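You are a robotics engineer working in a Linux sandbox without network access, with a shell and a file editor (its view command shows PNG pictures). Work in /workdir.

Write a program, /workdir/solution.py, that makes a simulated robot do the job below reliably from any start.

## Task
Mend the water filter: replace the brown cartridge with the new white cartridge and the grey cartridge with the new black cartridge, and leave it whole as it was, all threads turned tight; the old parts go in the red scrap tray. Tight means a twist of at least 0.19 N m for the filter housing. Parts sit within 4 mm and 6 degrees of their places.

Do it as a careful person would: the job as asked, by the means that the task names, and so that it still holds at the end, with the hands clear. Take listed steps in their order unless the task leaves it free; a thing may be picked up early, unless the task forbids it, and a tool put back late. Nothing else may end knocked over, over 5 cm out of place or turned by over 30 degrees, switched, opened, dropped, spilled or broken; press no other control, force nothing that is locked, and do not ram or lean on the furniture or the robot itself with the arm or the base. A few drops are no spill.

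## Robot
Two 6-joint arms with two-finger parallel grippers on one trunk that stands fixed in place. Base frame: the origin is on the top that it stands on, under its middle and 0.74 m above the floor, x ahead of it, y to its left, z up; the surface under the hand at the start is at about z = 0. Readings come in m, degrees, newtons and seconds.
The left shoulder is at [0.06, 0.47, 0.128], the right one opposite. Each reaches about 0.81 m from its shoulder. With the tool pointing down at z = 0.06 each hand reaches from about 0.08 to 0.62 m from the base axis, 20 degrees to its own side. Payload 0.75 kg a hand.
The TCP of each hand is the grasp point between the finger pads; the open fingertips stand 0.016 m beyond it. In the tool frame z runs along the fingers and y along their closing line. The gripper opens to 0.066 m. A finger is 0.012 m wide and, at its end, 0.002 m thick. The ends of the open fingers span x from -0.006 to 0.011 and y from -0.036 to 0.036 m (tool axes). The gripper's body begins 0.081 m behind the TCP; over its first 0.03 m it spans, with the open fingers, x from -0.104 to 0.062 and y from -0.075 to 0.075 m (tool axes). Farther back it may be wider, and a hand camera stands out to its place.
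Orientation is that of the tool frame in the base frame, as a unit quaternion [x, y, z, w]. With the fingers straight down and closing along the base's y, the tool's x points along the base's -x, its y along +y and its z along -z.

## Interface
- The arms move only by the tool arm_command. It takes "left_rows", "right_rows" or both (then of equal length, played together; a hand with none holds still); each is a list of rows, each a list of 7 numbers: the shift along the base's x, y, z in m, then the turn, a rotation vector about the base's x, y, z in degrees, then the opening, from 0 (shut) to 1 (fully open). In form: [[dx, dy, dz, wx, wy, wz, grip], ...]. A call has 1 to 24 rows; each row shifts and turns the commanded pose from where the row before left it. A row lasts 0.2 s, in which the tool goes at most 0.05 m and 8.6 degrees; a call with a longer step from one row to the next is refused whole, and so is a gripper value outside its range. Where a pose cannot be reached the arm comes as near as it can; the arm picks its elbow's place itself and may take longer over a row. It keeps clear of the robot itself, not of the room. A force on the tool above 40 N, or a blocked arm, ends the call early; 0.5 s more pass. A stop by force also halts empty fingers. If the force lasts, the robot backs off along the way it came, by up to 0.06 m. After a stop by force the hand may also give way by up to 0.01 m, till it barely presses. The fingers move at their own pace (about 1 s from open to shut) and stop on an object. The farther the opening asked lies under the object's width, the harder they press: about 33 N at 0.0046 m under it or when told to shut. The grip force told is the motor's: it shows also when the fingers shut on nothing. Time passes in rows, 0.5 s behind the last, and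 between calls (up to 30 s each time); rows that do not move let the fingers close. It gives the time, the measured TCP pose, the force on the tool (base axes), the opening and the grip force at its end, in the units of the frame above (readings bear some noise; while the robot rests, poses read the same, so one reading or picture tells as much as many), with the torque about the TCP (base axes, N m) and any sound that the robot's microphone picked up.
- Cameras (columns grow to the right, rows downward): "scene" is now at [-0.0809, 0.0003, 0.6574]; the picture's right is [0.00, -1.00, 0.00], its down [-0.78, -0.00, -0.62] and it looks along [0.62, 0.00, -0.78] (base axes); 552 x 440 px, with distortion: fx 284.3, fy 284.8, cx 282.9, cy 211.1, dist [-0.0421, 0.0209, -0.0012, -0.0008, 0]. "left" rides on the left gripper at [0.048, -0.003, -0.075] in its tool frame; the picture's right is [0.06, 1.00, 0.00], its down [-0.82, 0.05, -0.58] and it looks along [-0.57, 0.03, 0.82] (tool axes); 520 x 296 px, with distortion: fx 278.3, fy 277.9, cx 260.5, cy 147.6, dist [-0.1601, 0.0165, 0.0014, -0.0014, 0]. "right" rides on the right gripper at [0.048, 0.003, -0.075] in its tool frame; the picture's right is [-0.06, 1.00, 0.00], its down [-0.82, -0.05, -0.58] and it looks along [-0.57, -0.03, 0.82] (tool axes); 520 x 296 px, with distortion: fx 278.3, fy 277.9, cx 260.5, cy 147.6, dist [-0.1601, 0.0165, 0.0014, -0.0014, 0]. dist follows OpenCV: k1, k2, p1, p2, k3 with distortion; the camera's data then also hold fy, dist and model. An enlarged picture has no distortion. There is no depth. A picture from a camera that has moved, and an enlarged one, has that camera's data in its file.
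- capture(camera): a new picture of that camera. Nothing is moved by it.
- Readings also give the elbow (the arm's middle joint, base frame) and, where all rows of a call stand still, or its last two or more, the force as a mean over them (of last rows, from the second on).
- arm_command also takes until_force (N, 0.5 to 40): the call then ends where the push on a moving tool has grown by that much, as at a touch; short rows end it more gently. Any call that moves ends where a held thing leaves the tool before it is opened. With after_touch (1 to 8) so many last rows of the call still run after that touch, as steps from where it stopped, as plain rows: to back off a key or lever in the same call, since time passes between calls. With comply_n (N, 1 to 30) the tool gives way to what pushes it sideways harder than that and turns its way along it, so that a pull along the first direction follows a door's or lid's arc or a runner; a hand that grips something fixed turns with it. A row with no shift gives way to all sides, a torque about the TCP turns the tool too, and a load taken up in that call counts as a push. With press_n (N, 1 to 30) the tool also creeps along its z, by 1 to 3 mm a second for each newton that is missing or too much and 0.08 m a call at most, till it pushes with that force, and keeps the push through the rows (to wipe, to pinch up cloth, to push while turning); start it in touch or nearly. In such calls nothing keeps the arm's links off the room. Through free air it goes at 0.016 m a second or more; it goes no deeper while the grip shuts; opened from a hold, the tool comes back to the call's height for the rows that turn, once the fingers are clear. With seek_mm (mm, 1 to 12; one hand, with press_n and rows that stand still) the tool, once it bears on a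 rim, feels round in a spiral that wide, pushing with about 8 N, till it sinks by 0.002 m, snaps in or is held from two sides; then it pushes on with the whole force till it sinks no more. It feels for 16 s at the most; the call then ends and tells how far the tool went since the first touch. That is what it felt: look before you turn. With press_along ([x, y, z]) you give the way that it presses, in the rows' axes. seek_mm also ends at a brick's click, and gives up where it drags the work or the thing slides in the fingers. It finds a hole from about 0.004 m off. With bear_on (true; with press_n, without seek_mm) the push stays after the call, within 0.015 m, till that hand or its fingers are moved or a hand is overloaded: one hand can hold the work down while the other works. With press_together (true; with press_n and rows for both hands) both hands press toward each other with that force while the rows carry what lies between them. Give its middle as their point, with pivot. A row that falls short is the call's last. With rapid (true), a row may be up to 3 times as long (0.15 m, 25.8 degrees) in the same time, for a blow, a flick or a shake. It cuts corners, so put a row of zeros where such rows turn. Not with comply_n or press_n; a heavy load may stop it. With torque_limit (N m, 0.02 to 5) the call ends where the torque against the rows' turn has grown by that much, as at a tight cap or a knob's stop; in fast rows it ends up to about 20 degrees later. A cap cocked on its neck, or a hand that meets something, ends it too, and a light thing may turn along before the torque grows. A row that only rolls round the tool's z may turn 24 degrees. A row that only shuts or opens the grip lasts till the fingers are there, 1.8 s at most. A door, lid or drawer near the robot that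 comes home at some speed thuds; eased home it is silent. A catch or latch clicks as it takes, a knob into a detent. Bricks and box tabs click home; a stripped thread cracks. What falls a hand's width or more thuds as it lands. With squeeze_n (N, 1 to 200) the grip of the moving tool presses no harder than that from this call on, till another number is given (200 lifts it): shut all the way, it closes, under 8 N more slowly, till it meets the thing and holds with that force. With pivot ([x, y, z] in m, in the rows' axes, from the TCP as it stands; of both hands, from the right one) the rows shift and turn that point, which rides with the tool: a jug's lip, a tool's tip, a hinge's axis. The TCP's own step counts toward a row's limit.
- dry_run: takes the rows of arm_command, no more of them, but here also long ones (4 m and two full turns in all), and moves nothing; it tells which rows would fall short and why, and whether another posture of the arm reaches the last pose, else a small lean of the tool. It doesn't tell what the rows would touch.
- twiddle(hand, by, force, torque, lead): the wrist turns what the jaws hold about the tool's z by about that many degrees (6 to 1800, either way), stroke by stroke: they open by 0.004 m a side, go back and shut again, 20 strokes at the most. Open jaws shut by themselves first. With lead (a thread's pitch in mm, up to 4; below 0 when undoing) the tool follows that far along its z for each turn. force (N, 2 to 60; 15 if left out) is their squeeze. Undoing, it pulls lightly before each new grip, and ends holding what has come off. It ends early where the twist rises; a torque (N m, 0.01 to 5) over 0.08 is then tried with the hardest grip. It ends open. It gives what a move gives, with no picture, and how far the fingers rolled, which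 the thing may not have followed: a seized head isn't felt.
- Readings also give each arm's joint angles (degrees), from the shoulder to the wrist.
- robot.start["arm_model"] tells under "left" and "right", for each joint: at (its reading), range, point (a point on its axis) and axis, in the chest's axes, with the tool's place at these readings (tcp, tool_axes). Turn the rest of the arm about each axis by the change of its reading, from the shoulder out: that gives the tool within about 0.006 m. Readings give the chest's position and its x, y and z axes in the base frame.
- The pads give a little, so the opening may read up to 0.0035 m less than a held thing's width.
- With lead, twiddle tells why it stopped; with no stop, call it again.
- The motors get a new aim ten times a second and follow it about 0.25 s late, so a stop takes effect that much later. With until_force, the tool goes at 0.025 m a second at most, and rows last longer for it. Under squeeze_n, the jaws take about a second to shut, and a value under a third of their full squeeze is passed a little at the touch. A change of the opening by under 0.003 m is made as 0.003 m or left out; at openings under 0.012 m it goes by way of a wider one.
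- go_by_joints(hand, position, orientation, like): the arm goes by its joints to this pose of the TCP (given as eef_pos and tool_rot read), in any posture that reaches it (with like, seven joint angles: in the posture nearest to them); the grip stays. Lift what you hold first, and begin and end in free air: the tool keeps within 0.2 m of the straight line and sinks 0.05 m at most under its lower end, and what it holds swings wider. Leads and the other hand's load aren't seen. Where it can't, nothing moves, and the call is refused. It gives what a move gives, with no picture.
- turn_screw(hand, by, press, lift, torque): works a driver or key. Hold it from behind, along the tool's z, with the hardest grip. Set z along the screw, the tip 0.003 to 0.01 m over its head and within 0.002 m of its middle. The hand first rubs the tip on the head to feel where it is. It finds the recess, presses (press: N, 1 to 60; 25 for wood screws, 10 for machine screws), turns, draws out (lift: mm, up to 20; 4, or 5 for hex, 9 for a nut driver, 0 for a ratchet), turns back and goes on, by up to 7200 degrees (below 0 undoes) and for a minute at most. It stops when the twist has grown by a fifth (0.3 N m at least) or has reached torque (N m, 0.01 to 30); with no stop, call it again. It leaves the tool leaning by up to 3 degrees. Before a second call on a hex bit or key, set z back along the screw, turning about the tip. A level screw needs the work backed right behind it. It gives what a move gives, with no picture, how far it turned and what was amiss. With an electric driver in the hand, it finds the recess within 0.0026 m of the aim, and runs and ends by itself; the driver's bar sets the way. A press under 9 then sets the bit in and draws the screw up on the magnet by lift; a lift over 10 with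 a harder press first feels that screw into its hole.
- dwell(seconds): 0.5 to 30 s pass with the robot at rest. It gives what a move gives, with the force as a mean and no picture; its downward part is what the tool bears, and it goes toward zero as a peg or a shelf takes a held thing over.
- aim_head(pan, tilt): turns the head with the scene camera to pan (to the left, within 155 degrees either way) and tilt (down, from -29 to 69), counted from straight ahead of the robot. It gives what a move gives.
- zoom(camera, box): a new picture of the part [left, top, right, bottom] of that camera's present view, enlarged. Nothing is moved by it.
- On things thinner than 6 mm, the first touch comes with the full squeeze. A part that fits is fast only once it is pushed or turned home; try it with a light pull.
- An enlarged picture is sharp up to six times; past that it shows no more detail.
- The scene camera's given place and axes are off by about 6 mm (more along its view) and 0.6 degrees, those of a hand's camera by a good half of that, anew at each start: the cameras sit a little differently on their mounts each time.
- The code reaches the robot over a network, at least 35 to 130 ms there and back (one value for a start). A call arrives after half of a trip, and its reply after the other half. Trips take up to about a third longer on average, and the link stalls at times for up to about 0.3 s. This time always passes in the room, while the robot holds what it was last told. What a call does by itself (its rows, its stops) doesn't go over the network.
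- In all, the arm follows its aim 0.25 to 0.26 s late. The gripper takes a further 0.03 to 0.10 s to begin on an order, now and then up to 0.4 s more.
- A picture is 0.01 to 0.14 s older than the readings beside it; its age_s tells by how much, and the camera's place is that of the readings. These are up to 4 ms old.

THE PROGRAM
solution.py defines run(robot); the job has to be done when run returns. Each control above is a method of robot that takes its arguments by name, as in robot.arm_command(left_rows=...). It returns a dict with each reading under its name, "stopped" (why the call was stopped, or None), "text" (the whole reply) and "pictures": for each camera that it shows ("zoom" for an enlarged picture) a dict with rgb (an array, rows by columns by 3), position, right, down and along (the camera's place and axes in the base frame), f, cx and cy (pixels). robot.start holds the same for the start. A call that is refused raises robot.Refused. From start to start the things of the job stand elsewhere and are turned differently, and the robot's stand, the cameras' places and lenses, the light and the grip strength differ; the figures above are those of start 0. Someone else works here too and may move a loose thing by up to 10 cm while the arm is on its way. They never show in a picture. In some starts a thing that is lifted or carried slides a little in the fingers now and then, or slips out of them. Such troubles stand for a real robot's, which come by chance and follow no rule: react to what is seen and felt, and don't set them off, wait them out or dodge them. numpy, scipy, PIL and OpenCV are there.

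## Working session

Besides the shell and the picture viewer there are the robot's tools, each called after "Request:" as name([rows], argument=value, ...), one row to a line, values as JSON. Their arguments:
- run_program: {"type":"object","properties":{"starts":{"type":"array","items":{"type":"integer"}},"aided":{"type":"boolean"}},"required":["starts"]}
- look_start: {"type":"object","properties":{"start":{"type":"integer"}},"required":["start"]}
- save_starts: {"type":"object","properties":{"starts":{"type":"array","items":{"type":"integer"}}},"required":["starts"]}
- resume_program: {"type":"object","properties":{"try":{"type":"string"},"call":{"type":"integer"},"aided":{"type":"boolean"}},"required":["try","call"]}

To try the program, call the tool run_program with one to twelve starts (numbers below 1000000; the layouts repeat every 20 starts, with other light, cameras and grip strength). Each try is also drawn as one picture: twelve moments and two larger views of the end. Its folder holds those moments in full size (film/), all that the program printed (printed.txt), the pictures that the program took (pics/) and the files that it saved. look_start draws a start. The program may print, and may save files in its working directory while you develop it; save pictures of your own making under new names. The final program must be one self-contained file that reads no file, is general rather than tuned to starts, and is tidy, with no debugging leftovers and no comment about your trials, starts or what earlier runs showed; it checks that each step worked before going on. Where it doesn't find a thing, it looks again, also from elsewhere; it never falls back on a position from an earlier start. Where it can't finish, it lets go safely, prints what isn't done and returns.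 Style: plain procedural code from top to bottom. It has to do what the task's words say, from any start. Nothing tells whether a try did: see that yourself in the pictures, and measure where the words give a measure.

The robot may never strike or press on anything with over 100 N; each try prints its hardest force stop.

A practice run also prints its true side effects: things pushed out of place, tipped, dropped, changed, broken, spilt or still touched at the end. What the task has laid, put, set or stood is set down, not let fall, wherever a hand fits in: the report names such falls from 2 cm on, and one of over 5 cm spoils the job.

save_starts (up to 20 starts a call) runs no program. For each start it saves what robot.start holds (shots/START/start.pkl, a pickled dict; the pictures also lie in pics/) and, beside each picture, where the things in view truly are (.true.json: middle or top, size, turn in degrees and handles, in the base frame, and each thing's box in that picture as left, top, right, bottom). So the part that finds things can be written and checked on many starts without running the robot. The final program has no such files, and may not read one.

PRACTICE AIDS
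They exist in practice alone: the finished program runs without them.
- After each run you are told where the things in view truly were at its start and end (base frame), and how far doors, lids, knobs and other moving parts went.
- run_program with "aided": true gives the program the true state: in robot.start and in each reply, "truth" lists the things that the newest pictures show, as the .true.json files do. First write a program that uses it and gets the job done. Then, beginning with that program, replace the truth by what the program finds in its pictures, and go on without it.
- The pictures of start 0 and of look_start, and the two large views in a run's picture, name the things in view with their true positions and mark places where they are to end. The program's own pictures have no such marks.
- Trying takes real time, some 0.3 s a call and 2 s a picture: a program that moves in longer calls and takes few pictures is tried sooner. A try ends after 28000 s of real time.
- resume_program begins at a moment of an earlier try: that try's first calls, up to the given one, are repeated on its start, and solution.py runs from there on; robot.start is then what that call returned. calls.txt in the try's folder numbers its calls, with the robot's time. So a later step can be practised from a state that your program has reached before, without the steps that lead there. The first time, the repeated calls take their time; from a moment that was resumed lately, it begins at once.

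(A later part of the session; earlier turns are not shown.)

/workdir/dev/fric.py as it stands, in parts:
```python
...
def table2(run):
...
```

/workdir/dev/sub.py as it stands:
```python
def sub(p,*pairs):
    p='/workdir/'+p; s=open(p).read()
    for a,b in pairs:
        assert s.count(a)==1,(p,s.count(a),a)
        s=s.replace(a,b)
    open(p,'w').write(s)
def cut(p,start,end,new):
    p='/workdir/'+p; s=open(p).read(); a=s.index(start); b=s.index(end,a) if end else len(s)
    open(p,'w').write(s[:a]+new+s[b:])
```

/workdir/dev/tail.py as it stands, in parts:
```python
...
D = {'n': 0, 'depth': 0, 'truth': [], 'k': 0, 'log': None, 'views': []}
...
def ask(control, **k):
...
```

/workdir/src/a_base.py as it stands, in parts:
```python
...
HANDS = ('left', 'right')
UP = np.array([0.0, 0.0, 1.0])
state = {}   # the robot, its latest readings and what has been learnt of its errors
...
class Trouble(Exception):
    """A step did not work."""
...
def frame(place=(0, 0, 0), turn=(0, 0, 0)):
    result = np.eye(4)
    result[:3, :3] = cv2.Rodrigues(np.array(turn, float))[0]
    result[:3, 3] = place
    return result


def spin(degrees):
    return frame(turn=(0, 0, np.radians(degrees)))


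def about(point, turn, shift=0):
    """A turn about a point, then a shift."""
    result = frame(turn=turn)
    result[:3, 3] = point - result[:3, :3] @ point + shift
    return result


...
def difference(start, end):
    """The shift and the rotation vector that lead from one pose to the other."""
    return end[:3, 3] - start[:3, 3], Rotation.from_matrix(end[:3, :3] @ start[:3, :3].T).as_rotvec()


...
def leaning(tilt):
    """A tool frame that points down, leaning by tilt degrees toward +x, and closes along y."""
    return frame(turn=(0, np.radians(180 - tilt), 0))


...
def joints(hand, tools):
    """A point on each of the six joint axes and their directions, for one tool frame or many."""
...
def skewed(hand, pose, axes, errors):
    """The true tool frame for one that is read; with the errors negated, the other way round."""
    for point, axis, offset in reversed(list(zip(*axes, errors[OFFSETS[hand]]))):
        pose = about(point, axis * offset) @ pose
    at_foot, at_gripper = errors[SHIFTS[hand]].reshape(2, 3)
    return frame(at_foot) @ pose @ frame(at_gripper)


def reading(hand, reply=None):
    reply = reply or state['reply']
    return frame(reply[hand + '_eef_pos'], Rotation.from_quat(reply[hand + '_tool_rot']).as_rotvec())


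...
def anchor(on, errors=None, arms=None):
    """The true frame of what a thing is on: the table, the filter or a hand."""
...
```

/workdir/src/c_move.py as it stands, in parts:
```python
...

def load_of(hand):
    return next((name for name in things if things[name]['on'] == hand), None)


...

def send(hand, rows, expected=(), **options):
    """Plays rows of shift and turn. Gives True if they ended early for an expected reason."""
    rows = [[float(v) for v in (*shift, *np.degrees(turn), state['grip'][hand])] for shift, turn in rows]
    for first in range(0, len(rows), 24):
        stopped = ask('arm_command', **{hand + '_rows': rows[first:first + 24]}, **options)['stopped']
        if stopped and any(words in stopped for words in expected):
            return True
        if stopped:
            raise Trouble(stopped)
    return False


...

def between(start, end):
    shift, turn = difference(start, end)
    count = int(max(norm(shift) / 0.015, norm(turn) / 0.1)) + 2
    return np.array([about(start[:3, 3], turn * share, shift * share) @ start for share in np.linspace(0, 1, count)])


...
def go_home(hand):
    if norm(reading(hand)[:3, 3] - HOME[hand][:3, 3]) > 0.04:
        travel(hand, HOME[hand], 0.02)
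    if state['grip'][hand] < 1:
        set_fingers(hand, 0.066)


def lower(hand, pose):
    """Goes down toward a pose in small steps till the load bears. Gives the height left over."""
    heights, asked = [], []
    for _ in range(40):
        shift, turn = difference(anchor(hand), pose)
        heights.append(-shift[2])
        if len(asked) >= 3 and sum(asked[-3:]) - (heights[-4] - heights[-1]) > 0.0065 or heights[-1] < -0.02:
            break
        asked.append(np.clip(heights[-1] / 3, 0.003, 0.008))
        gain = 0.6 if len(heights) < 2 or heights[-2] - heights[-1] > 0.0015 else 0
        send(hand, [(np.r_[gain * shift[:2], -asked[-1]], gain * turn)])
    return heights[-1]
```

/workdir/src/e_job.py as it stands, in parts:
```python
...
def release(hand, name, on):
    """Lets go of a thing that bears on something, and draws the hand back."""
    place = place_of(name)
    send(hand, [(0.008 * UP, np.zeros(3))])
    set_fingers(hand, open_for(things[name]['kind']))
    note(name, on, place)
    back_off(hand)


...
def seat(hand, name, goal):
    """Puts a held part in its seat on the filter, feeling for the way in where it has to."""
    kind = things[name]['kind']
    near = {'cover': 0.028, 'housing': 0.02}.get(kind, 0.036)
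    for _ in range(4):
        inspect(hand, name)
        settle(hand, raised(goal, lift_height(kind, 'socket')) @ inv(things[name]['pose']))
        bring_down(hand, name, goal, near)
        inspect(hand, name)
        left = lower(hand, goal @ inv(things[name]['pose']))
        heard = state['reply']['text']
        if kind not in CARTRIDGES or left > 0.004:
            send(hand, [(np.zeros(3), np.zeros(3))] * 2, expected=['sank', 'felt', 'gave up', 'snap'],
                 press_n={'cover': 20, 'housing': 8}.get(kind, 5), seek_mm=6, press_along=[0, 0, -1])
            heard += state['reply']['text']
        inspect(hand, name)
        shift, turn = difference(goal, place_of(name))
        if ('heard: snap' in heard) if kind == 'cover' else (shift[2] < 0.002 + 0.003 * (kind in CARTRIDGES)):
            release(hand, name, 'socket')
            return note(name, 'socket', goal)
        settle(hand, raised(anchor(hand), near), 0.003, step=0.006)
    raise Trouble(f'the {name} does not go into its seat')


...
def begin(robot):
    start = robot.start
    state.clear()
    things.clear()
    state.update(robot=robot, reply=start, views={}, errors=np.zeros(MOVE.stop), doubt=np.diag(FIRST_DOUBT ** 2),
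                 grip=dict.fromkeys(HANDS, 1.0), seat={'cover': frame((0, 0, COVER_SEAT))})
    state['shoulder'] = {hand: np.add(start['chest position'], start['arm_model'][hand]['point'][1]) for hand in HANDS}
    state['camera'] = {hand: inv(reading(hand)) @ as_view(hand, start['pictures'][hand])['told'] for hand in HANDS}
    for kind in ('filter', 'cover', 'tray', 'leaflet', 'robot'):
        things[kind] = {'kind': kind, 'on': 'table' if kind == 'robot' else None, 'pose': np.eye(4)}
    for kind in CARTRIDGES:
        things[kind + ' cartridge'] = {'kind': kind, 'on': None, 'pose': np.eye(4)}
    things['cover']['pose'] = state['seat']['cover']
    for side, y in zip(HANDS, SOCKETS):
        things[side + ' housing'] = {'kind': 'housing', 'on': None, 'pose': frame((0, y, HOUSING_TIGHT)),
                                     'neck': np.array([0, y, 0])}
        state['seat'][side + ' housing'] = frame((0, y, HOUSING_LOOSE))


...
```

```bash
cd /workdir; cat dev/fric.py; cat lg.sh cl.sh build.sh; ls runs | tail -12
```

```text
import sys; sys.path.insert(0,'/workdir/dev')
from replay import *
def jac(hand,T):
    P,A=joints(hand,T); P=np.array(P); A=np.array(A)
    return np.vstack([np.cross(A,T[:3,3]-P).T,A.T])
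def table(run):
    start,calls=pickle.load(open(f'runs/{run}/calls.pkl','rb'))
    state['shoulder']={h:np.add(start['chest position'],start['arm_model'][h]['point'][1]) for h in HANDS}
    cmd={h:reading(h,start) for h in HANDS}; prev=start; out=[]
    for n,c,k,r in calls:
        for h in HANDS:
            if h+'_rows' not in k: continue
            c0=cmd[h].copy()
            for row in k[h+'_rows']: cmd[h]=about(cmd[h][:3,3],np.radians(row[3:6]),np.array(row[:3]))@cmd[h]
            T=reading(h,r); J=jac(h,T); T0=reading(h,prev)
            dq=np.linalg.solve(J,np.r_[difference(T,cmd[h])])
            mv=np.linalg.solve(J,np.r_[difference(T0,T)]); cm=np.linalg.solve(J,np.r_[difference(c0,cmd[h])])
            tau=J.T@np.r_[r[h+'_wrist_force'],r[h+'_ft_torque']]
            out.append(dict(n=n,h=h,dq=dq,mv=mv,cm=cm,tau=tau,T=T,held=r[h+'_finger_force']>3,rows=len(k[h+'_rows']),stopped=r['stopped'],dt=r['clock']-prev['clock']))
        prev=r
    return out
if __name__=='__main__':
    t=table(sys.argv[1])
    for o in t:
        if int(sys.argv[2])<=o['n']<=int(sys.argv[3]): print(o['n'],o['h'][0],'cm',(o['cm']*1e3).round().astype(int),'mv',(o['mv']*1e3).round().astype(int),'lag',(o['dq']*1e3).round().astype(int),'tau',o['tau'].round(1))
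def ik(hand,T):
    P,A=joints(hand,T); sh,el,wr=P[0],P[2],P[3]; side=A[1]; out=np.cross(side,UP)
    sg=lambda a,b,ax: np.arctan2(np.cross(a,b)@ax,a@b)
    up=unit(el-sh); fore=A[3]
    return np.array([np.arctan2(out[1],out[0]), sg(UP,up,side), sg(up,fore,side), sg(side,A[4],fore), sg(fore,A[5],A[4]), sg(A[4],T[:3,1],A[5])]), norm(wr-sh)
def table2(run):
    start,calls=pickle.load(open(f'runs/{run}/calls.pkl','rb'))
    state['shoulder']={h:np.add(start['chest position'],start['arm_model'][h]['point'][1]) for h in HANDS}
    cmd={h:reading(h,start) for h in HANDS}; prev=start; out=[]
    for n,c,k,r in calls:
        for h in HANDS:
            if h+'_rows' not in k: continue
            c0=cmd[h].copy()
            for row in k[h+'_rows']: cmd[h]=about(cmd[h][:3,3],np.radians(row[3:6]),np.array(row[:3]))@cmd[h]
            T=reading(h,r); T0=reading(h,prev); q,span=ik(h,T); qc,sc=ik(h,cmd[h])
            out.append(dict(n=n,h=h,q=q,lag=qc-q,mv=q-ik(h,T0)[0],cm=qc-ik(h,c0)[0],span=span,sc=sc,cart=np.r_[difference(T,cmd[h])],ja=np.array(r[h+'_joint angles']),held=r[h+'_finger_force']>3,F=r[h+'_wrist_force'],rows=len(k[h+'_rows']),T=T,stopped=r['stopped']))
        prev=r
    return out
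#!/bin/bash
# ./lg.sh run [from] [to] : log without the calls
grep -vE '^\s*(#|> |< (travel|go_home|grasp|inspect|release))' runs/$1/log.txt | sed 's/  */ /g' | cut -c1-${W:-170} | sed -n "${2:-1},${3:-400}p"
#!/bin/bash
# ./cl.sh run fromcall tocall : full log between two calls
awk -v a=$2 -v b=$3 '{ if (match($0,/#[0-9]+ /)) n=substr($0,RSTART+1,RLENGTH-2)+0; if (n>=a && n<=b) print }' runs/$1/log.txt | grep -vE '^\s*< (travel|grasp|inspect|go_home|stroke)|^\s*> (travel|grasp|inspect)' | sed 's/  */ /g; s/arm_c //; s/ cpu [0-9.]*//' | cut -c1-${W:-180}
#!/bin/bash
# ./build.sh [extra dev files...]  -> solution.py
cd /workdir; cat src/a_base.py src/b_see.py src/c_move.py src/d_find.py src/e_job.py "$@" > solution.py
018_start0
018_start1
018_start3
018_start5
019_start0
019_start1
019_start3
019_start5
020_start0
020_start1
020_start3
020_start8
```

```bash
cd /workdir; grep -n "pick\b\|pick " runs/020_start3/log.txt | head; awk '/> pick left left housing|> pick right left housing/{f=1} f{print; n++} n>50{exit}' runs/020_start3/log.txt | cut -c1-210
```

```text
106:    > pick left cover (call 46)
138:    < pick cpu 1.2  c=[0.3292 0.0309 0.237 ] tilt=1.8 yaw=-0.5 ERR=[-1.8 -8.1  1. ] ttilt=2 tyaw=-90.0
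448:  > pick left left housing (call 249)
475:  < pick cpu 2.1  c=[0.33   0.1022 0.2288] tilt=0.7 ERR=[-3.  -5.8 -0.2] ttilt=1 tyaw=18.0
  > pick left left housing (call 249)
    > approach left left housing (call 249)
      #250 arm_c l t=382.1 n=1 d [0. 0. 0.] [0. 0. 0.] p [0.281  0.5037 0.3257] F [-3.2, -1.2, -3.4] T [0.05, -0.19, -0.01] o 0.059   
      > travel left (call 250)
        #251 arm_c l t=385.4 n=13 d [  40.8 -375.2  -69.9] [ -7.7 -14.8 -61.1] p [0.3165 0.1338 0.2552] F [-6.4, 8.1, -5.7] T [0.22, 0.18, 0.01] o 0.059   
        #252 arm_c l t=386.2 n=1 d [ 4.2 -4.2  0.5] [ 0.2 -0.1 -0.2] p [0.3208 0.1274 0.2573] F [-7.3, 8.1, -7.2] T [-0.2, -0.18, 0.06] o 0.059   
      < travel cpu 0.0 
      FIT057 left housing socket ['left'] -> seen m/v/w 61/62/129 sur 0 c=[0.3291 0.1041 0.1155] tilt=0.3 ERR=[-0.9 -5.9  0.5] ttilt=0 tyaw=3.0 cpu 0.5
      #254 arm_c l t=388.3 n=4 d [  5.2  -6.3 -43.8] [0.2 0.2 0. ] p [0.3271 0.1197 0.2192] F [0.9, -1.0, 5.3] T [0.2, 0.13, 0.02] o 0.059   
      #255 arm_c l t=389.1 n=1 d [-0.9  1.1 -4.6] [0.4 0.3 0.3] p [0.3266 0.1207 0.2147] F [1.3, -0.6, 5.9] T [0.24, 0.22, -0.01] o 0.059   
      FIT058 left housing socket ['left'] -> seen m/v/w 81/93/156 sur 0 c=[0.3293 0.1042 0.1154] tilt=0.4 ERR=[-0.7 -5.8  0.4] ttilt=0 tyaw=3.0 cpu 0.5
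      #257 arm_c l t=391.2 n=4 d [  4.   -7.5 -35.2] [-0.1  0.1  0.3] p [0.3314 0.1134 0.1793] F [1.6, -1.3, 5.4] T [0.2, 0.19, -0.02] o 0.059   
      FIT059 left housing socket ['left'] -> seen m/v/w 84/106/161 sur 0 c=[0.3293 0.1041 0.115 ] tilt=0.5 ERR=[-0.7 -5.9  0. ] ttilt=0 tyaw=3.0 cpu 0.5
    < approach cpu 1.6  c=[0.3293 0.1041 0.115 ] tilt=0.5 ERR=[-0.7 -5.9  0. ] ttilt=0 tyaw=3.0
    > grasp left left housing (call 258)
      #259 arm_c l t=393.7 n=1 d [0. 0. 0.] [0. 0. 0.] p [0.3316 0.1122 0.1786] F [3.0, -4.9, 12.5] T [0.51, -0.03, 0.08] o 0.039   
    < grasp cpu 0.0  c=[0.3293 0.1041 0.115 ] tilt=0.5 ERR=[-1.7 -5.9  0. ] ttilt=0 tyaw=3.0
    #260 arm_c l t=394.9 n=3 d [-0.1 -0.2  4.3] [-0.  -0.4 14.4] p [0.3311 0.1128 0.1788] F [-5.2, 8.0, -3.8] T [-0.29, -0.15, -0.02] o 0.039   
    #261 arm_c l t=396.4 n=4 d [ 0.1 -0.  12. ] [ 0. -0.  0.] p [0.3308 0.1122 0.187 ] F [-3.5, 6.2, -10.3] T [-0.54, -0.16, -0.05] o 0.039   
    #262 arm_c l t=397.8 n=4 d [ 0.1 -0.  12. ] [ 0. -0.  0.] p [0.3296 0.1135 0.1962] F [-4.4, 7.2, -6.0] T [-0.24, -0.12, -0.01] o 0.039   
    #263 arm_c l t=399.3 n=4 d [ 2.1 -1.5 38.7] [-1.  -0.7 -0.1] p [0.3322 0.1093 0.2342] F [-5.6, 7.8, -7.2] T [-0.18, -0.17, 0.01] o 0.039   
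    #264 arm_c l t=401.2 n=6 d [-0.3  2.5 56.7] [-0.  -0.   0.4] p [0.3311 0.1115 0.2963] F [-8.0, 10.3, -11.0] T [-0.18, -0.17, -0.03] o 0.039   
    #265 arm_c l t=402.1 n=1 d [ 0.6  0.3 -4.4] [0.3 0.3 0.3] p [0.3323 0.1107 0.2942] F [-4.3, 4.5, -2.4] T [-0.04, 0.09, -0.03] o 0.0387   
    #266 arm_c l t=403.0 n=1 d [-0.3  0.9 -2.7] [0.1 0.1 0. ] p [0.3325 0.1101 0.2926] F [2.0, -3.4, 5.3] T [0.19, 0.19, -0.04] o 0.0387   
    > inspect left left housing (call 266)
      FIT060 left housing left ['left'] -> gone m/v/w 47/95/222 sur 0 c=[0.33   0.1022 0.2288] tilt=0.7 ERR=[-3.  -5.8 -0.2] ttilt=1 tyaw=18.0 cpu 0.5
    < inspect cpu 0.5 False c=[0.33   0.1022 0.2288] tilt=0.7 ERR=[-3.  -5.8 -0.2] ttilt=1 tyaw=18.0
  < pick cpu 2.1  c=[0.33   0.1022 0.2288] tilt=0.7 ERR=[-3.  -5.8 -0.2] ttilt=1 tyaw=18.0
  > carry left left housing table (call 267)
    > travel left 0.003 (call 267)
      #268 arm_c l t=405.4 n=3 d [-61.1  62.1  10.7] [-0.  -0.1 -0. ] p [0.2764 0.1714 0.2943] F [6.9, -7.6, 6.0] T [0.1, 0.13, -0.03] o 0.0387   
      #269 arm_c l t=406.3 n=1 d [-4.   0.7  7.3] [-0.7 -0.6 -0.2] p [0.272  0.1735 0.2986] F [2.9, -3.6, -3.8] T [-0.17, -0.18, -0.01] o 0.0387   
      #270 arm_c l t=407.1 n=1 d [-0.5 -1.   3.8] [-0.4 -0.4 -0.2] p [0.2708 0.1733 0.3001] F [0.7, -0.1, -7.0] T [-0.01, -0.07, -0.01] o 0.0387   
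      #271 arm_c l t=408.0 n=1 d [ 0.5 -0.9  2.6] [-0.5 -0.4  0. ] p [0.2704 0.1725 0.3036] F [0.8, -0.2, -5.6] T [0.24, 0.06, -0.01] o 0.0387   
      #272 arm_c l t=410.0 n=7 d [-136.7   73.8 -122.3] [  0.5   0.7 -29.1] p [0.1339 0.2454 0.195 ] F [2.8, -6.7, 3.4] T [0.24, 0.04, 0.02] o 0.0387   
      #273 arm_c l t=410.9 n=1 d [ -0.2   0.7 -11.1] [ 1.2 -0.  -0.5] p [0.1318 0.2483 0.185 ] F [1.4, -5.1, 4.1] T [0.26, 0.13, 0.04] o 0.0387   
      #274 arm_c l t=411.7 n=1 d [ 1.5 -1.6 -3.1] [ 0.8 -0.2  0.1] p [0.1326 0.2484 0.1843] F [2.0, 0.8, 2.3] T [0.02, 0.09, -0.03] o 0.0387   
      #275 arm_c l t=412.6 n=1 d [ 0.8 -1.7 -2.5] [0.7 0.2 0.1] p [0.1326 0.2478 0.1815] F [0.3, 1.5, 0.3] T [0.05, 0.04, -0.02] o 0.0387   
    < travel cpu 0.5 
    > survey (call 275)
      FIT061 cover table ['scene'] -> seen m/v/w 19/21/97 sur 0 c=[0.3167 0.5497 0.0357] tilt=0.1 yaw=178.4 ERR=[ 6.7  0.7 -0.3] ttilt=0 tyaw=90.0 cpu 0.3
      FIT062 tray table ['scene'] -> seen m/v/w 31/31/31 sur 0 c=[ 0.2681 -0.2764  0.0194] tilt=0.3 yaw=-0.5 ERR=[-1.9 -6.4 -0.6] ttilt=0 tyaw=-90.0 cpu 0.3
      FIT063 leaflet table ['scene'] -> seen m/v/w 77/79/79 sur 0 c=[0.6081 0.3007 0.1331] tilt=0.2 yaw=12.3 cpu 0.3
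      FIT064 white cartridge table ['scene'] -> seen m/v/w 18/19/41 sur 0 c=[0.2696 0.2812 0.0599] tilt=0.2 ERR=[ 3.6 -0.8 -0.1] ttilt=0 tyaw=170.0 cpu 0.3
      FIT065 black cartridge table ['scene'] -> seen m/v/w 21/25/32 sur 0 c=[0.3905 0.2638 0.0599] tilt=0.5 ERR=[ 2.5 -4.2 -0.1] ttilt=0 tyaw=130.0 cpu 0.3
    < survey cpu 1.7 []
  < carry cpu 2.3  c=[0.1292 0.2412 0.1172] tilt=0.3 ERR=[-1.8  0.2 -0.8] ttilt=3 tyaw=-11.0
  > set_down left left housing (call 276)
    > inspect left left housing (call 276)
      FIT066 left housing left ['left', 'sceneZ'] -> seen m/v/w 214/271/407 sur 0 c=[0.1313 0.2373 0.118 ] tilt=3.3 ERR=[ 0.3 -3.7 -0. ] ttilt=3 tyaw=-11.0 cpu 1.0
    < inspect cpu 1.1 True c=[0.1313 0.2373 0.118 ] tilt=3.3 ERR=[ 0.3 -3.7 -0. ] ttilt=3 tyaw=-11.0
```

```bash
cd /workdir; awk '/> unscrew left housing/{f=1} f{print; n++} /< unscrew/{exit}' runs/020_start3/log.txt | grep -E "FIT|grasp cpu|thread_h|stroke cpu|heard" | sed 's/  */ /g' | cut -c1-170 | tail -32; grep -E "brown|grey" runs/020_start3/log.txt | head
```

```text
 > thread_height left housing (call 130)
 FIT046 left housing socket ['sceneZ'] -> seen m/v/w 178/192/192 sur 3 c=[0.3285 0.1038 0.1153] tilt=0.1 ERR=[-1.5 -6.2 0.3] ttilt=0 tyaw=-90.0 cpu 0.4
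 < thread_height cpu 0.4 0.04834283517919828 c=[0.3285 0.1038 0.1153] tilt=0.1 ERR=[-1.5 -6.2 0.3] ttilt=0 tyaw=-90.0
 FIT047 left housing socket ['left'] -> seen m/v/w 77/84/102 sur 0 c=[0.3291 0.1032 0.1154] tilt=0.2 ERR=[-0.9 -6.8 0.4] ttilt=0 tyaw=-90.0 cpu 0.4
 FIT048 left housing socket ['left'] -> seen m/v/w 95/107/142 sur 0 c=[0.329 0.1034 0.1152] tilt=0.4 ERR=[-1. -6.6 0.2] ttilt=0 tyaw=-90.0 cpu 0.5
 FIT049 left housing socket ['left'] -> seen m/v/w 109/143/165 sur 0 c=[0.329 0.1032 0.1149] tilt=0.6 ERR=[-1. -6.8 -0.1] ttilt=0 tyaw=-90.0 cpu 0.5
 > thread_height left housing (call 149)
 FIT050 left housing socket ['sceneZ'] -> seen m/v/w 155/167/194 sur 1 c=[0.3285 0.1039 0.1155] tilt=0.1 ERR=[-1.5 -6.1 0.5] ttilt=0 tyaw=-90.0 cpu 0.4
 < thread_height cpu 0.5 0.048491777896220854 c=[0.3285 0.1039 0.1155] tilt=0.1 ERR=[-1.5 -6.1 0.5] ttilt=0 tyaw=-90.0
 < grasp cpu 0.0 c=[0.3292 0.1041 0.1155] tilt=0.0 ERR=[-0.8 -5.9 0.5] ttilt=0 tyaw=-90.0
 < stroke cpu 0.0 False c=[0.3292 0.1041 0.1165] tilt=0.0 ERR=[-0.8 -5.9 0.5] ttilt=0 tyaw=29.0
 < grasp cpu 0.0 c=[0.3292 0.1041 0.1165] tilt=0.0 ERR=[-0.8 -5.9 0.5] ttilt=0 tyaw=29.0
 < stroke cpu 0.0 False c=[0.3292 0.1041 0.1175] tilt=0.0 ERR=[-0.8 -5.9 0.5] ttilt=0 tyaw=148.0
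 < grasp cpu 0.0 c=[0.3292 0.1041 0.1175] tilt=0.0 ERR=[-0.8 -5.9 0.5] ttilt=0 tyaw=148.0
 < stroke cpu 0.0 False c=[0.3292 0.1041 0.1185] tilt=0.0 ERR=[-0.8 -5.9 0.5] ttilt=0 tyaw=-94.0
 < grasp cpu 0.0 c=[0.3292 0.1041 0.1185] tilt=0.0 ERR=[-0.8 -5.9 0.5] ttilt=0 tyaw=-94.0
 < stroke cpu 0.0 False c=[0.3292 0.1041 0.1195] tilt=0.0 ERR=[-0.8 -5.9 0.5] ttilt=0 tyaw=24.0
 < grasp cpu 0.0 c=[0.3292 0.1041 0.1195] tilt=0.0 ERR=[-0.8 -5.9 0.5] ttilt=0 tyaw=24.0
 < stroke cpu 0.0 False c=[0.3292 0.1041 0.1205] tilt=0.0 ERR=[-0.8 -5.9 0.5] ttilt=0 tyaw=142.0
 < grasp cpu 0.0 c=[0.3292 0.1041 0.1205] tilt=0.0 ERR=[-0.8 -5.9 0.5] ttilt=0 tyaw=142.0
 < stroke cpu 0.0 False c=[0.3292 0.1041 0.1215] tilt=0.0 ERR=[-0.8 -5.9 0.5] ttilt=0 tyaw=-101.0
 < grasp cpu 0.0 c=[0.3292 0.1041 0.1215] tilt=0.0 ERR=[-0.8 -5.9 0.5] ttilt=0 tyaw=-101.0
 < stroke cpu 0.0 False c=[0.3292 0.1041 0.1225] tilt=0.0 ERR=[-0.8 -5.9 0.5] ttilt=0 tyaw=16.0
 < grasp cpu 0.0 c=[0.3292 0.1041 0.1225] tilt=0.0 ERR=[-0.8 -5.9 0.5] ttilt=0 tyaw=16.0
 < stroke cpu 0.0 False c=[0.3292 0.1041 0.1235] tilt=0.0 ERR=[-0.8 -5.9 0.5] ttilt=0 tyaw=134.0
 < grasp cpu 0.0 c=[0.3292 0.1041 0.1235] tilt=0.0 ERR=[-0.8 -5.9 0.5] ttilt=0 tyaw=135.0
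 < stroke cpu 0.0 False c=[0.3292 0.1041 0.124 ] tilt=0.0 ERR=[-0.8 -5.9 0. ] ttilt=0 tyaw=-106.0
 < grasp cpu 0.0 c=[0.3292 0.1041 0.124 ] tilt=0.0 ERR=[-0.8 -5.9 0. ] ttilt=0 tyaw=-106.0
 < stroke cpu 0.0 False c=[0.3292 0.1041 0.124 ] tilt=0.0 ERR=[ 1.2 -9.9 -14. ] ttilt=3 tyaw=13.0
 > thread_height left housing (call 244)
 FIT051 left housing socket ['sceneZ'] -> seen m/v/w 183/201/210 sur 0 c=[0.3272 0.1114 0.1252] tilt=3.1 ERR=[-0.8 -5.6 -0.8] ttilt=3 tyaw=14.0 cpu 0.4
 < thread_height cpu 0.5 0.058342880886619035 c=[0.3272 0.1114 0.1252] tilt=3.1 ERR=[-0.8 -5.6 -0.8] ttilt=3 tyaw=14.0
```

```bash
cd /workdir; awk '/> unscrew left housing/{f=1} f{print; n++} /< bring/{if(f)exit}' runs/020_start0/log.txt | grep -E "FIT|grasp cpu|thread_h|heard|< pick" | sed 's/  */ /g' | cut -c1-170 | tail -32
```

```text
 < grasp cpu 0.0 c=[0.3325 0.159 0.12 ] tilt=0.0 ERR=[ 2.5 -1. 0. ] ttilt=0 tyaw=149.0
 < grasp cpu 0.0 c=[0.3325 0.159 0.121 ] tilt=0.0 ERR=[ 2.5 -1. 0. ] ttilt=0 tyaw=-91.0
 < grasp cpu 0.0 c=[0.3325 0.159 0.122 ] tilt=0.0 ERR=[ 2.5 -1. 0. ] ttilt=0 tyaw=29.0
 < grasp cpu 0.0 c=[0.3325 0.159 0.123 ] tilt=0.0 ERR=[ 2.5 -1. 0. ] ttilt=0 tyaw=149.0
 < grasp cpu 0.0 c=[0.3325 0.159 0.124 ] tilt=0.0 ERR=[ 2.5 -1. 0. ] ttilt=0 tyaw=-91.0
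 < grasp cpu 0.0 c=[0.3325 0.159 0.124 ] tilt=0.0 ERR=[ 2.5 -1. 0. ] ttilt=0 tyaw=31.0
 > thread_height left housing (call 247)
 FIT051 left housing socket ['sceneZ'] -> seen m/v/w 188/203/206 sur 1 c=[0.3311 0.1583 0.1248] tilt=0.2 ERR=[ 1.1 -1.7 0.8] ttilt=0 tyaw=151.0 cpu 0.4
 < thread_height cpu 0.5 0.057827317652678456 c=[0.3311 0.1583 0.1248] tilt=0.2 ERR=[ 1.1 -1.7 0.8] ttilt=0 tyaw=151.0
 FIT052 cover table ['scene'] -> seen m/v/w 113/121/121 sur 0 c=[0.2842 0.5152 0.0355] tilt=0.2 yaw=-180.0 ERR=[ 3.2 2.2 -0.5] ttilt=0 tyaw=90.0 cpu 0.4
 FIT053 tray table ['scene'] -> seen m/v/w 38/38/38 sur 0 c=[ 0.276 -0.221 0.0196] tilt=0.4 yaw=-0.2 ERR=[ 6. -1. -0.4] ttilt=0 tyaw=-90.0 cpu 0.4
 FIT054 leaflet table ['scene'] -> seen m/v/w 78/89/89 sur 0 c=[0.5706 0.397 0.1334] tilt=0.1 yaw=-9.9 ERR=[1.6 1. 0.4] ttilt=0 tyaw=-100.0 cpu 0.4
 FIT055 white cartridge table ['scene'] -> seen m/v/w 43/46/46 sur 0 c=[0.1469 0.128 0.06 ] tilt=0.1 ERR=[2.9 0. 0. ] ttilt=0 tyaw=6.0 cpu 0.4
 FIT056 black cartridge table ['scene'] -> seen m/v/w 27/29/39 sur 0 c=[0.3597 0.3103 0.0598] tilt=0.5 ERR=[ 3.7 0.3 -0.2] ttilt=0 tyaw=30.0 cpu 0.4
 FIT057 left housing socket ['left'] -> seen m/v/w 81/90/113 sur 0 c=[0.3327 0.1585 0.1239] tilt=0.2 ERR=[ 2.7 -1.5 -0.1] ttilt=0 tyaw=151.0 cpu 0.5
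 FIT058 left housing socket ['left'] -> seen m/v/w 108/134/139 sur 0 c=[0.3326 0.1586 0.124 ] tilt=0.1 ERR=[ 2.6 -1.4 -0. ] ttilt=0 tyaw=151.0 cpu 0.5
 FIT059 left housing socket ['left'] -> seen m/v/w 132/149/160 sur 0 c=[0.3325 0.1589 0.1239] tilt=0.1 ERR=[ 2.5 -1.1 -0.1] ttilt=0 tyaw=151.0 cpu 0.5
 < grasp cpu 0.0 c=[0.3325 0.1589 0.1239] tilt=0.1 ERR=[ 2.5 -1.1 -0.1] ttilt=0 tyaw=151.0
 FIT060 left housing left ['left'] -> seen m/v/w 117/129/193 sur 0 c=[0.3341 0.1571 0.2376] tilt=1.1 ERR=[ 2.1 -0.9 0.6] ttilt=1 tyaw=155.0 cpu 0.6
 < pick cpu 2.1 c=[0.3341 0.1571 0.2376] tilt=1.1 ERR=[ 2.1 -0.9 0.6] ttilt=1 tyaw=155.0
 FIT061 cover table ['scene'] -> seen m/v/w 65/66/115 sur 0 c=[0.2841 0.5147 0.0355] tilt=0.2 yaw=180.0 ERR=[ 3.1 1.7 -0.5] ttilt=0 tyaw=90.0 cpu 0.3
 FIT062 tray table ['scene'] -> seen m/v/w 38/38/38 sur 0 c=[ 0.276 -0.2211 0.0196] tilt=0.4 yaw=-0.1 ERR=[ 6. -1.1 -0.4] ttilt=0 tyaw=-90.0 cpu 0.4
 FIT063 leaflet table ['scene'] -> seen m/v/w 78/91/91 sur 0 c=[0.5707 0.397 0.1334] tilt=0.1 yaw=-10.0 ERR=[1.7 1. 0.4] ttilt=0 tyaw=-100.0 cpu 0.4
 FIT064 white cartridge table ['scene'] -> seen m/v/w 45/46/46 sur 0 c=[0.1469 0.1284 0.06 ] tilt=0.1 ERR=[2.9 0.4 0. ] ttilt=0 tyaw=6.0 cpu 0.4
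 FIT065 black cartridge table ['scene'] -> hidden m/v/w 0/0/39 sur 0 c=[0.3597 0.3103 0.0598] tilt=0.5 ERR=[ 3.7 0.3 -0.2] ttilt=0 tyaw=30.0 cpu 0.4
 FIT066 left housing left ['left', 'sceneZ'] -> seen m/v/w 268/298/402 sur 0 c=[0.1585 0.2709 0.1176] tilt=0.4 ERR=[ 2.5 -1.1 -0.4] ttilt=0 tyaw=140.0 cpu 1.1
 FIT067 cover table ['scene'] -> seen m/v/w 112/121/121 sur 0 c=[0.2843 0.5157 0.0353] tilt=0.3 yaw=179.9 ERR=[ 3.3 2.7 -0.7] ttilt=0 tyaw=90.0 cpu 0.4
 FIT068 tray table ['scene'] -> seen m/v/w 38/38/38 sur 0 c=[ 0.276 -0.2212 0.0196] tilt=0.4 yaw=-0.1 ERR=[ 6. -1.2 -0.4] ttilt=0 tyaw=-90.0 cpu 0.4
 FIT069 leaflet table ['scene'] -> seen m/v/w 80/91/91 sur 0 c=[0.5708 0.397 0.1335] tilt=0.2 yaw=-10.0 ERR=[1.8 1. 0.5] ttilt=0 tyaw=-100.0 cpu 0.3
 FIT070 white cartridge table ['scene'] -> seen m/v/w 46/46/46 sur 0 c=[0.1467 0.1283 0.06 ] tilt=0.2 ERR=[2.7 0.3 0. ] ttilt=0 tyaw=6.0 cpu 0.3
 FIT071 black cartridge table ['scene'] -> seen m/v/w 26/29/39 sur 0 c=[0.3598 0.3104 0.0598] tilt=0.5 ERR=[ 3.8 0.4 -0.2] ttilt=0 tyaw=30.0 cpu 0.3
 FIT072 left housing table ['scene'] -> seen m/v/w 36/44/44 sur 0 c=[0.164 0.2731 0.067 ] tilt=0.0 ERR=[ 5. 2.1 -0. ] ttilt=0 tyaw=139.0 cpu 0.3
```

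```bash
cd /workdir; ./cl.sh 020_start3 222 247
```

```text
 #222 l t=334.2 n=16 d [ 1.2 0.7 -0.5] [ -0.5 -3.3 120.1] p [0.332 0.1108 0.1919] F [-5.9, 7.8, -15.8] T [-0.73, -0.01, -0.09] o 0.0385 
 #223 l t=336.3 n=1 d [0. 0. 0.] [0. 0. 0.] p [0.3323 0.1109 0.1918] F [3.5, -4.2, 2.6] T [0.16, 0.21, 0.02] o 0.0585 
 > stroke left left housing (call 223)
 #224 l t=340.1 n=16 d [-0.7 0.1 -2.9] [ -4.2 3.7 -119.6] p [0.3328 0.1131 0.2014] F [-9.1, 11.9, -5.6] T [-0.16, -0.23, 0.01] o 0.0585 
 #225 l t=341.0 n=1 d [ -1.2 -2.1 -12.5] [-0.1 -2.4 -1.2] p [0.3335 0.1091 0.1872] F [5.6, -8.4, 3.4] T [0.14, 0.2, 0.02] o 0.0585 
 #226 l t=341.8 n=1 d [-1.5 1.5 1.4] [-0.2 -0.4 0.2] p [0.3331 0.1097 0.1843] F [9.6, -11.5, 7.8] T [0.2, 0.32, -0.05] o 0.0585 
 #227 l t=342.7 n=1 d [-1.2 1. 3.7] [-0.6 -0.2 0.2] p [0.3321 0.1109 0.1844] F [10.8, -12.9, 5.4] T [0.18, 0.19, -0.03] o 0.0583 
 #228 l t=343.8 n=1 d [-0.4 0.1 3.6] [-0.4 0. -0.1] p [0.3301 0.1116 0.1842] F [3.8, -5.5, -1.4] T [0.16, 0.02, 0.0] o 0.0587 
 #229 l t=344.6 n=1 d [ 1.2 -0.5 3.8] [-0.5 -0.4 -0.1] p [0.33 0.1116 0.1863] F [1.1, -0.8, -4.6] T [-0.15, -0.06, -0.01] o 0.0585 
 #230 l t=345.4 n=1 d [ 1.3 -0.5 2.1] [-0.3 -0.2 0.1] p [0.3303 0.1113 0.1879] F [0.3, -1.9, -3.3] T [0.19, 0.08, 0.02] o 0.0585 
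 #231 l t=346.3 n=1 d [ 1.1 -0.2 0.8] [-0.1 -0.1 0.1] p [0.3313 0.1107 0.1898] F [-1.6, 0.7, -5.7] T [-0.01, -0.07, 0.01] o 0.0585 
 #232 l t=347.6 n=1 d [0. 0. 0.] [0. 0. 0.] p [0.3311 0.111 0.1901] F [4.1, -4.6, -0.1] T [0.12, 0.11, 0.0] o 0.038 
 #233 l t=351.4 n=16 d [ 0.8 0.3 -0.7] [ -0.3 -3.2 120.1] p [0.332 0.1106 0.1929] F [-9.6, 14.7, -22.1] T [-1.12, -0.15, -0.07] o 0.0385 
 #234 l t=353.5 n=1 d [0. 0. 0.] [0. 0. 0.] p [0.3322 0.1107 0.1927] F [3.2, -4.4, 3.5] T [0.17, 0.21, 0.0] o 0.0585 
 > stroke left left housing (call 234)
 #235 l t=357.4 n=16 d [-0.6 0.3 -3.3] [ -4. 3.5 -119.3] p [0.3318 0.1139 0.2008] F [-7.9, 10.0, -6.4] T [-0.22, -0.15, 0.02] o 0.0585 
 #236 l t=358.2 n=1 d [ -0.2 -2.9 -11.4] [-0.1 -2.5 -1.6] p [0.332 0.1085 0.1868] F [6.4, -8.0, 4.5] T [0.16, 0.2, 0.02] o 0.0585 
 #237 l t=359.3 n=1 d [-0.3 2. 2.1] [-0.3 -0.4 0.3] p [0.3322 0.1093 0.1855] F [3.8, -4.4, 1.4] T [-0.17, -0.07, 0.02] o 0.0585 
 #238 l t=360.3 n=1 d [-0.5 1.4 3.1] [-0.4 -0.2 0.4] p [0.3319 0.1098 0.1853] F [7.5, -10.0, 2.8] T [-0.02, 0.01, -0.02] o 0.0583 
 #239 l t=361.2 n=1 d [-0.2 1. 3.3] [-0.1 -0.1 0.1] p [0.3315 0.111 0.1855] F [5.9, -9.0, 0.1] T [-0.19, -0.19, 0.0] o 0.0585 
 #240 l t=362.0 n=1 d [0.1 0. 3.1] [-0.3 -0.3 0. ] p [0.3313 0.1114 0.1858] F [3.1, -4.0, -2.9] T [-0.24, -0.13, -0.02] o 0.0585 
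 #241 l t=362.8 n=1 d [ 0.3 -0.3 2.9] [-0.4 -0.3 -0.1] p [0.3312 0.1115 0.189 ] F [5.3, -6.0, -0.5] T [0.02, 0.09, 0.02] o 0.0585 
 #242 l t=364.6 n=1 d [0. 0. 0.] [0. 0. 0.] p [0.3312 0.1115 0.1894] F [0.4, -1.5, -4.4] T [-0.21, -0.38, 0.02] o 0.038 
 #243 l t=368.4 n=16 d [ 0.7 -0.2 -0. ] [ -0.5 -3.2 119.8] p [0.3287 0.1121 0.2034] F [-6.4, 7.8, -5.4] T [-0.34, -0.11, -0.03] o 0.038 
 #244 l t=370.5 n=1 d [0. 0. 0.] [0. 0. 0.] p [0.3289 0.1122 0.2033] F [2.1, -3.3, 2.6] T [0.11, 0.15, 0.01] o 0.058 
 > thread_height left housing (call 244)
 FIT051 left housing socket ['sceneZ'] -> seen m/v/w 183/201/210 sur 0 c=[0.3272 0.1114 0.1252] tilt=3.1 ERR=[-0.8 -5.6 -0.8] ttilt=3 tyaw=14.0
 < thread_height 0.058342880886619035 c=[0.3272 0.1114 0.1252] tilt=3.1 ERR=[-0.8 -5.6 -0.8] ttilt=3 tyaw=14.0
 #246 l t=372.8 n=5 d [-0.4 -3. 49.9] [-0. 0. 0.2] p [0.3303 0.1107 0.2543] F [-9.8, 13.9, -9.5] T [-0.26, -0.11, 0.03] o 0.058 
 > go_home left (call 246)
 #247 l t=376.2 n=14 d [-52.7 394.6 73.1] [-3.9 1.8 0.2] p [0.2812 0.5028 0.3255] F [-1.9, -0.2, -7.1] T [0.04, -0.25, 0.04] o 0.058 
```

```bash
cd /workdir; cat > /tmp/band.py <<'E'
import sys; sys.path.insert(0,'/workdir/dev')
from fric import *
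import glob,os
for run in sorted(glob.glob('runs/0[12][089]_start*')):
    if not os.path.exists(run+'/calls.pkl'): continue
    t=table2(run[5:])
    for h in HANDS:
        tt=[o for o in t if o['h']==h]; res=[]
        for j in range(6):
            last=None; b=[]
            for o in tt:
                small=np.abs(o['mv']).max()<0.12 and not o['held'] and not o['stopped']
                if abs(o['mv'][j])>0.002:
                    s=np.sign(o['mv'][j])
                    if last is not None and small and last[0]!=s: b.append(s*(o['lag'][j]-last[1]))
                    last=(s,o['lag'][j]) if (np.abs(o['mv']).max()<0.12 and not o['held']) else None
                elif not small: last=None
            res.append('%2d:%s'%(len(b),(np.percentile(b,[20,50,80])*1e3).round().astype(int) if b else '-'))
        print(run[5:],h[0],*res)
E
python3 /tmp/band.py
```

```text
020_start0 l 12:[4 5 7]  5:[20 27 30] 17:[-3  0  9] 23:[-1  3  4] 24:[-2  1  5] 33:[0 2 5]
020_start0 r  0:-  0:-  2:[3 5 6]  1:[2 2 2]  0:-  2:[1 1 2]
020_start1 l  0:-  0:-  0:-  0:-  0:-  0:-
020_start1 r  3:[3 3 6]  8:[-7  1  6] 10:[-5  0  5]  0:- 11:[-6 -2  4]  7:[-2  0  4]
020_start3 l  2:[3 4 5]  3:[20 36 40]  9:[ 2  5 12] 11:[-2 -1  0] 12:[-3  1  4] 18:[1 3 5]
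020_start3 r  1:[-1 -1 -1]  2:[5 5 5] 13:[-3  0  5]  9:[-1  3  4] 18:[-3 -1  2] 11:[-1  1  4]
020_start8 l  1:[4 4 4]  1:[12 12 12]  1:[29 29 29]  3:[-5 -3 -3]  2:[ 5 10 14]  1:[0 0 0]
020_start8 r  0:-  0:-  1:[10 10 10]  0:-  1:[4 4 4]  1:[13 13 13]
```

```bash
cd /workdir; cat > /tmp/e1.py <<'E'
import sys; sys.path.insert(0,'/workdir/dev')
from sub import *
cut('src/c_move.py','def send(','def between(','''def send(hand, steps, expected=(), **options):
    """Plays steps of shift and turn. Gives True if they ended early for an expected reason."""
    rows = []
    for step in steps:
        count = int(max(norm(step[:3]) / 0.049, np.degrees(norm(step[3:])) / 8.5)) + 1
        rows += [np.r_[step[:3] / count, np.degrees(step[3:]) / count, state['grip'][hand]].tolist()] * count
    for first in range(0, len(rows), 24):
        stopped = ask('arm_command', **{hand + '_rows': rows[first:first + 24]}, **options)['stopped']
        if stopped and any(words in stopped for words in expected):
            return True
        if stopped:
            raise Trouble(stopped)
    return False


def jacobian(hand, tool):
    points, axes = np.array(joints(hand, tool))
    return np.vstack([np.cross(axes, tool[:3, 3] - points).T, axes.T])


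def move(hand, poses, step=0.03, turn_step=7.0, **options):
    """Moves the tool through true poses, at most step metres and turn_step degrees a row.

    Friction makes each joint trail its command; where a joint turns back, that lag is added.
    """
    steps, tool, lag = [], reading(hand), state['lag'][hand]
    for pose in poses:
        shift, turn = difference(tool, skewed(hand, pose, joints(hand, pose), -state['errors']))
        count = int(max(norm(shift) / step, np.degrees(norm(turn)) / turn_step)) + 1
        wanted = np.r_[shift, turn] / count
        for _ in range(count):
            slopes, before = jacobian(hand, tool), lag
            lag = np.clip(lag + GAIN * np.linalg.solve(slopes, wanted), -JOINT_LAG, JOINT_LAG)
            steps.append(wanted + slopes @ (lag - before))
            tool = about(tool[:3, 3], wanted[3:], wanted[:3]) @ tool
    stopped = send(hand, steps, **options)
    short = np.linalg.solve(jacobian(hand, tool), np.concatenate(difference(reading(hand), tool)))
    state['lag'][hand] = np.clip(lag + short, -JOINT_LAG, JOINT_LAG)
    return stopped


def settle(hand, pose, within=0.0015, **options):
    """Moves to a pose and works off what the soft joints leave over."""
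    for _ in range(8):
        move(hand, [pose], **options)
        shift, turn = difference(anchor(hand), pose)
        if norm(shift) < within and norm(turn) < within / 0.1:
            return


def set_fingers(hand, opening):
    state['grip'][hand] = min(opening / 0.066, 1.0)
    send(hand, [np.zeros(6)])


''')
sub('src/c_move.py',("def load_of(","JOINT_LAG = np.array([0.002, 0.016, 0.004, 0.001, 0.001, 0.001])\nGAIN = 6\n\n\ndef load_of("),
 ("send(hand, [(np.r_[gain * shift[:2], -asked[-1]], gain * turn)])","send(hand, [np.r_[gain * shift[:2], -asked[-1], gain * turn]])"))
sub('src/e_job.py',("send(hand, [(0.008 * UP, np.zeros(3))])","send(hand, [np.r_[0.008 * UP, 0, 0, 0]])"),
 ("send(hand, [(np.zeros(3), np.zeros(3))] * 2,","send(hand, [np.zeros(6)] * 2,"),
 ("grip=dict.fromkeys(HANDS, 1.0),","grip=dict.fromkeys(HANDS, 1.0), lag=dict.fromkeys(HANDS, np.zeros(6)),\n                "))
E
python3 /tmp/e1.py
cat > dev/t_settle.py <<'E'

def _run(robot):
    global JOINT_LAG, GAIN
    begin(robot)
    for hand, sy in (('left', 1), ('right', -1)):
        for lagv, gain in (((0,0,0,0,0,0), 0), ((2,12,3,1,1,1), 6), ((2,17,5,1,1,1), 6), ((2,17,5,1,1,1), 14)):
            JOINT_LAG = np.array(lagv) / 1000; GAIN = gain
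            rnd = np.random.default_rng(1); its = []; errs = []; first = []
            base = frame((0.3, sy * 0.2, 0.29)) @ spin(-sy * 50) @ leaning(30)
            settle(hand, base, 0.003)
            for k in range(10):
                d = rnd.normal(0, 1, 3) * (0.012 if k % 2 else 0.003)
                n0 = D['n']; goal = frame(d) @ base
                settle(hand, goal)
                its.append(D['n'] - n0); errs.append(norm(difference(anchor(hand), goal)[0]) * 1000)
            foot = frame((0.27, sy * 0.25, 0.28)); grip = spin(-sy * 45) @ leaning(20); ends = []
            for sw in (1, -1, 1, -1):
                settle(hand, foot @ spin(-60 * sw) @ grip)
                move(hand, [foot @ spin(h * sw) @ grip for h in np.linspace(-45, 60, 8)], turn_step=8)
                ends.append((difference(foot, anchor(hand))[0] * 1000).round().astype(int).tolist())
            print(hand[0], lagv[1], gain, 'its', its, 'maxerr %.1f' % max(errs), 'stroke', ends)
        go_home(hand)
E
./build.sh dev/tail.py dev/t_settle.py; python3 -c "import solution"
```

```text
(no output)
```

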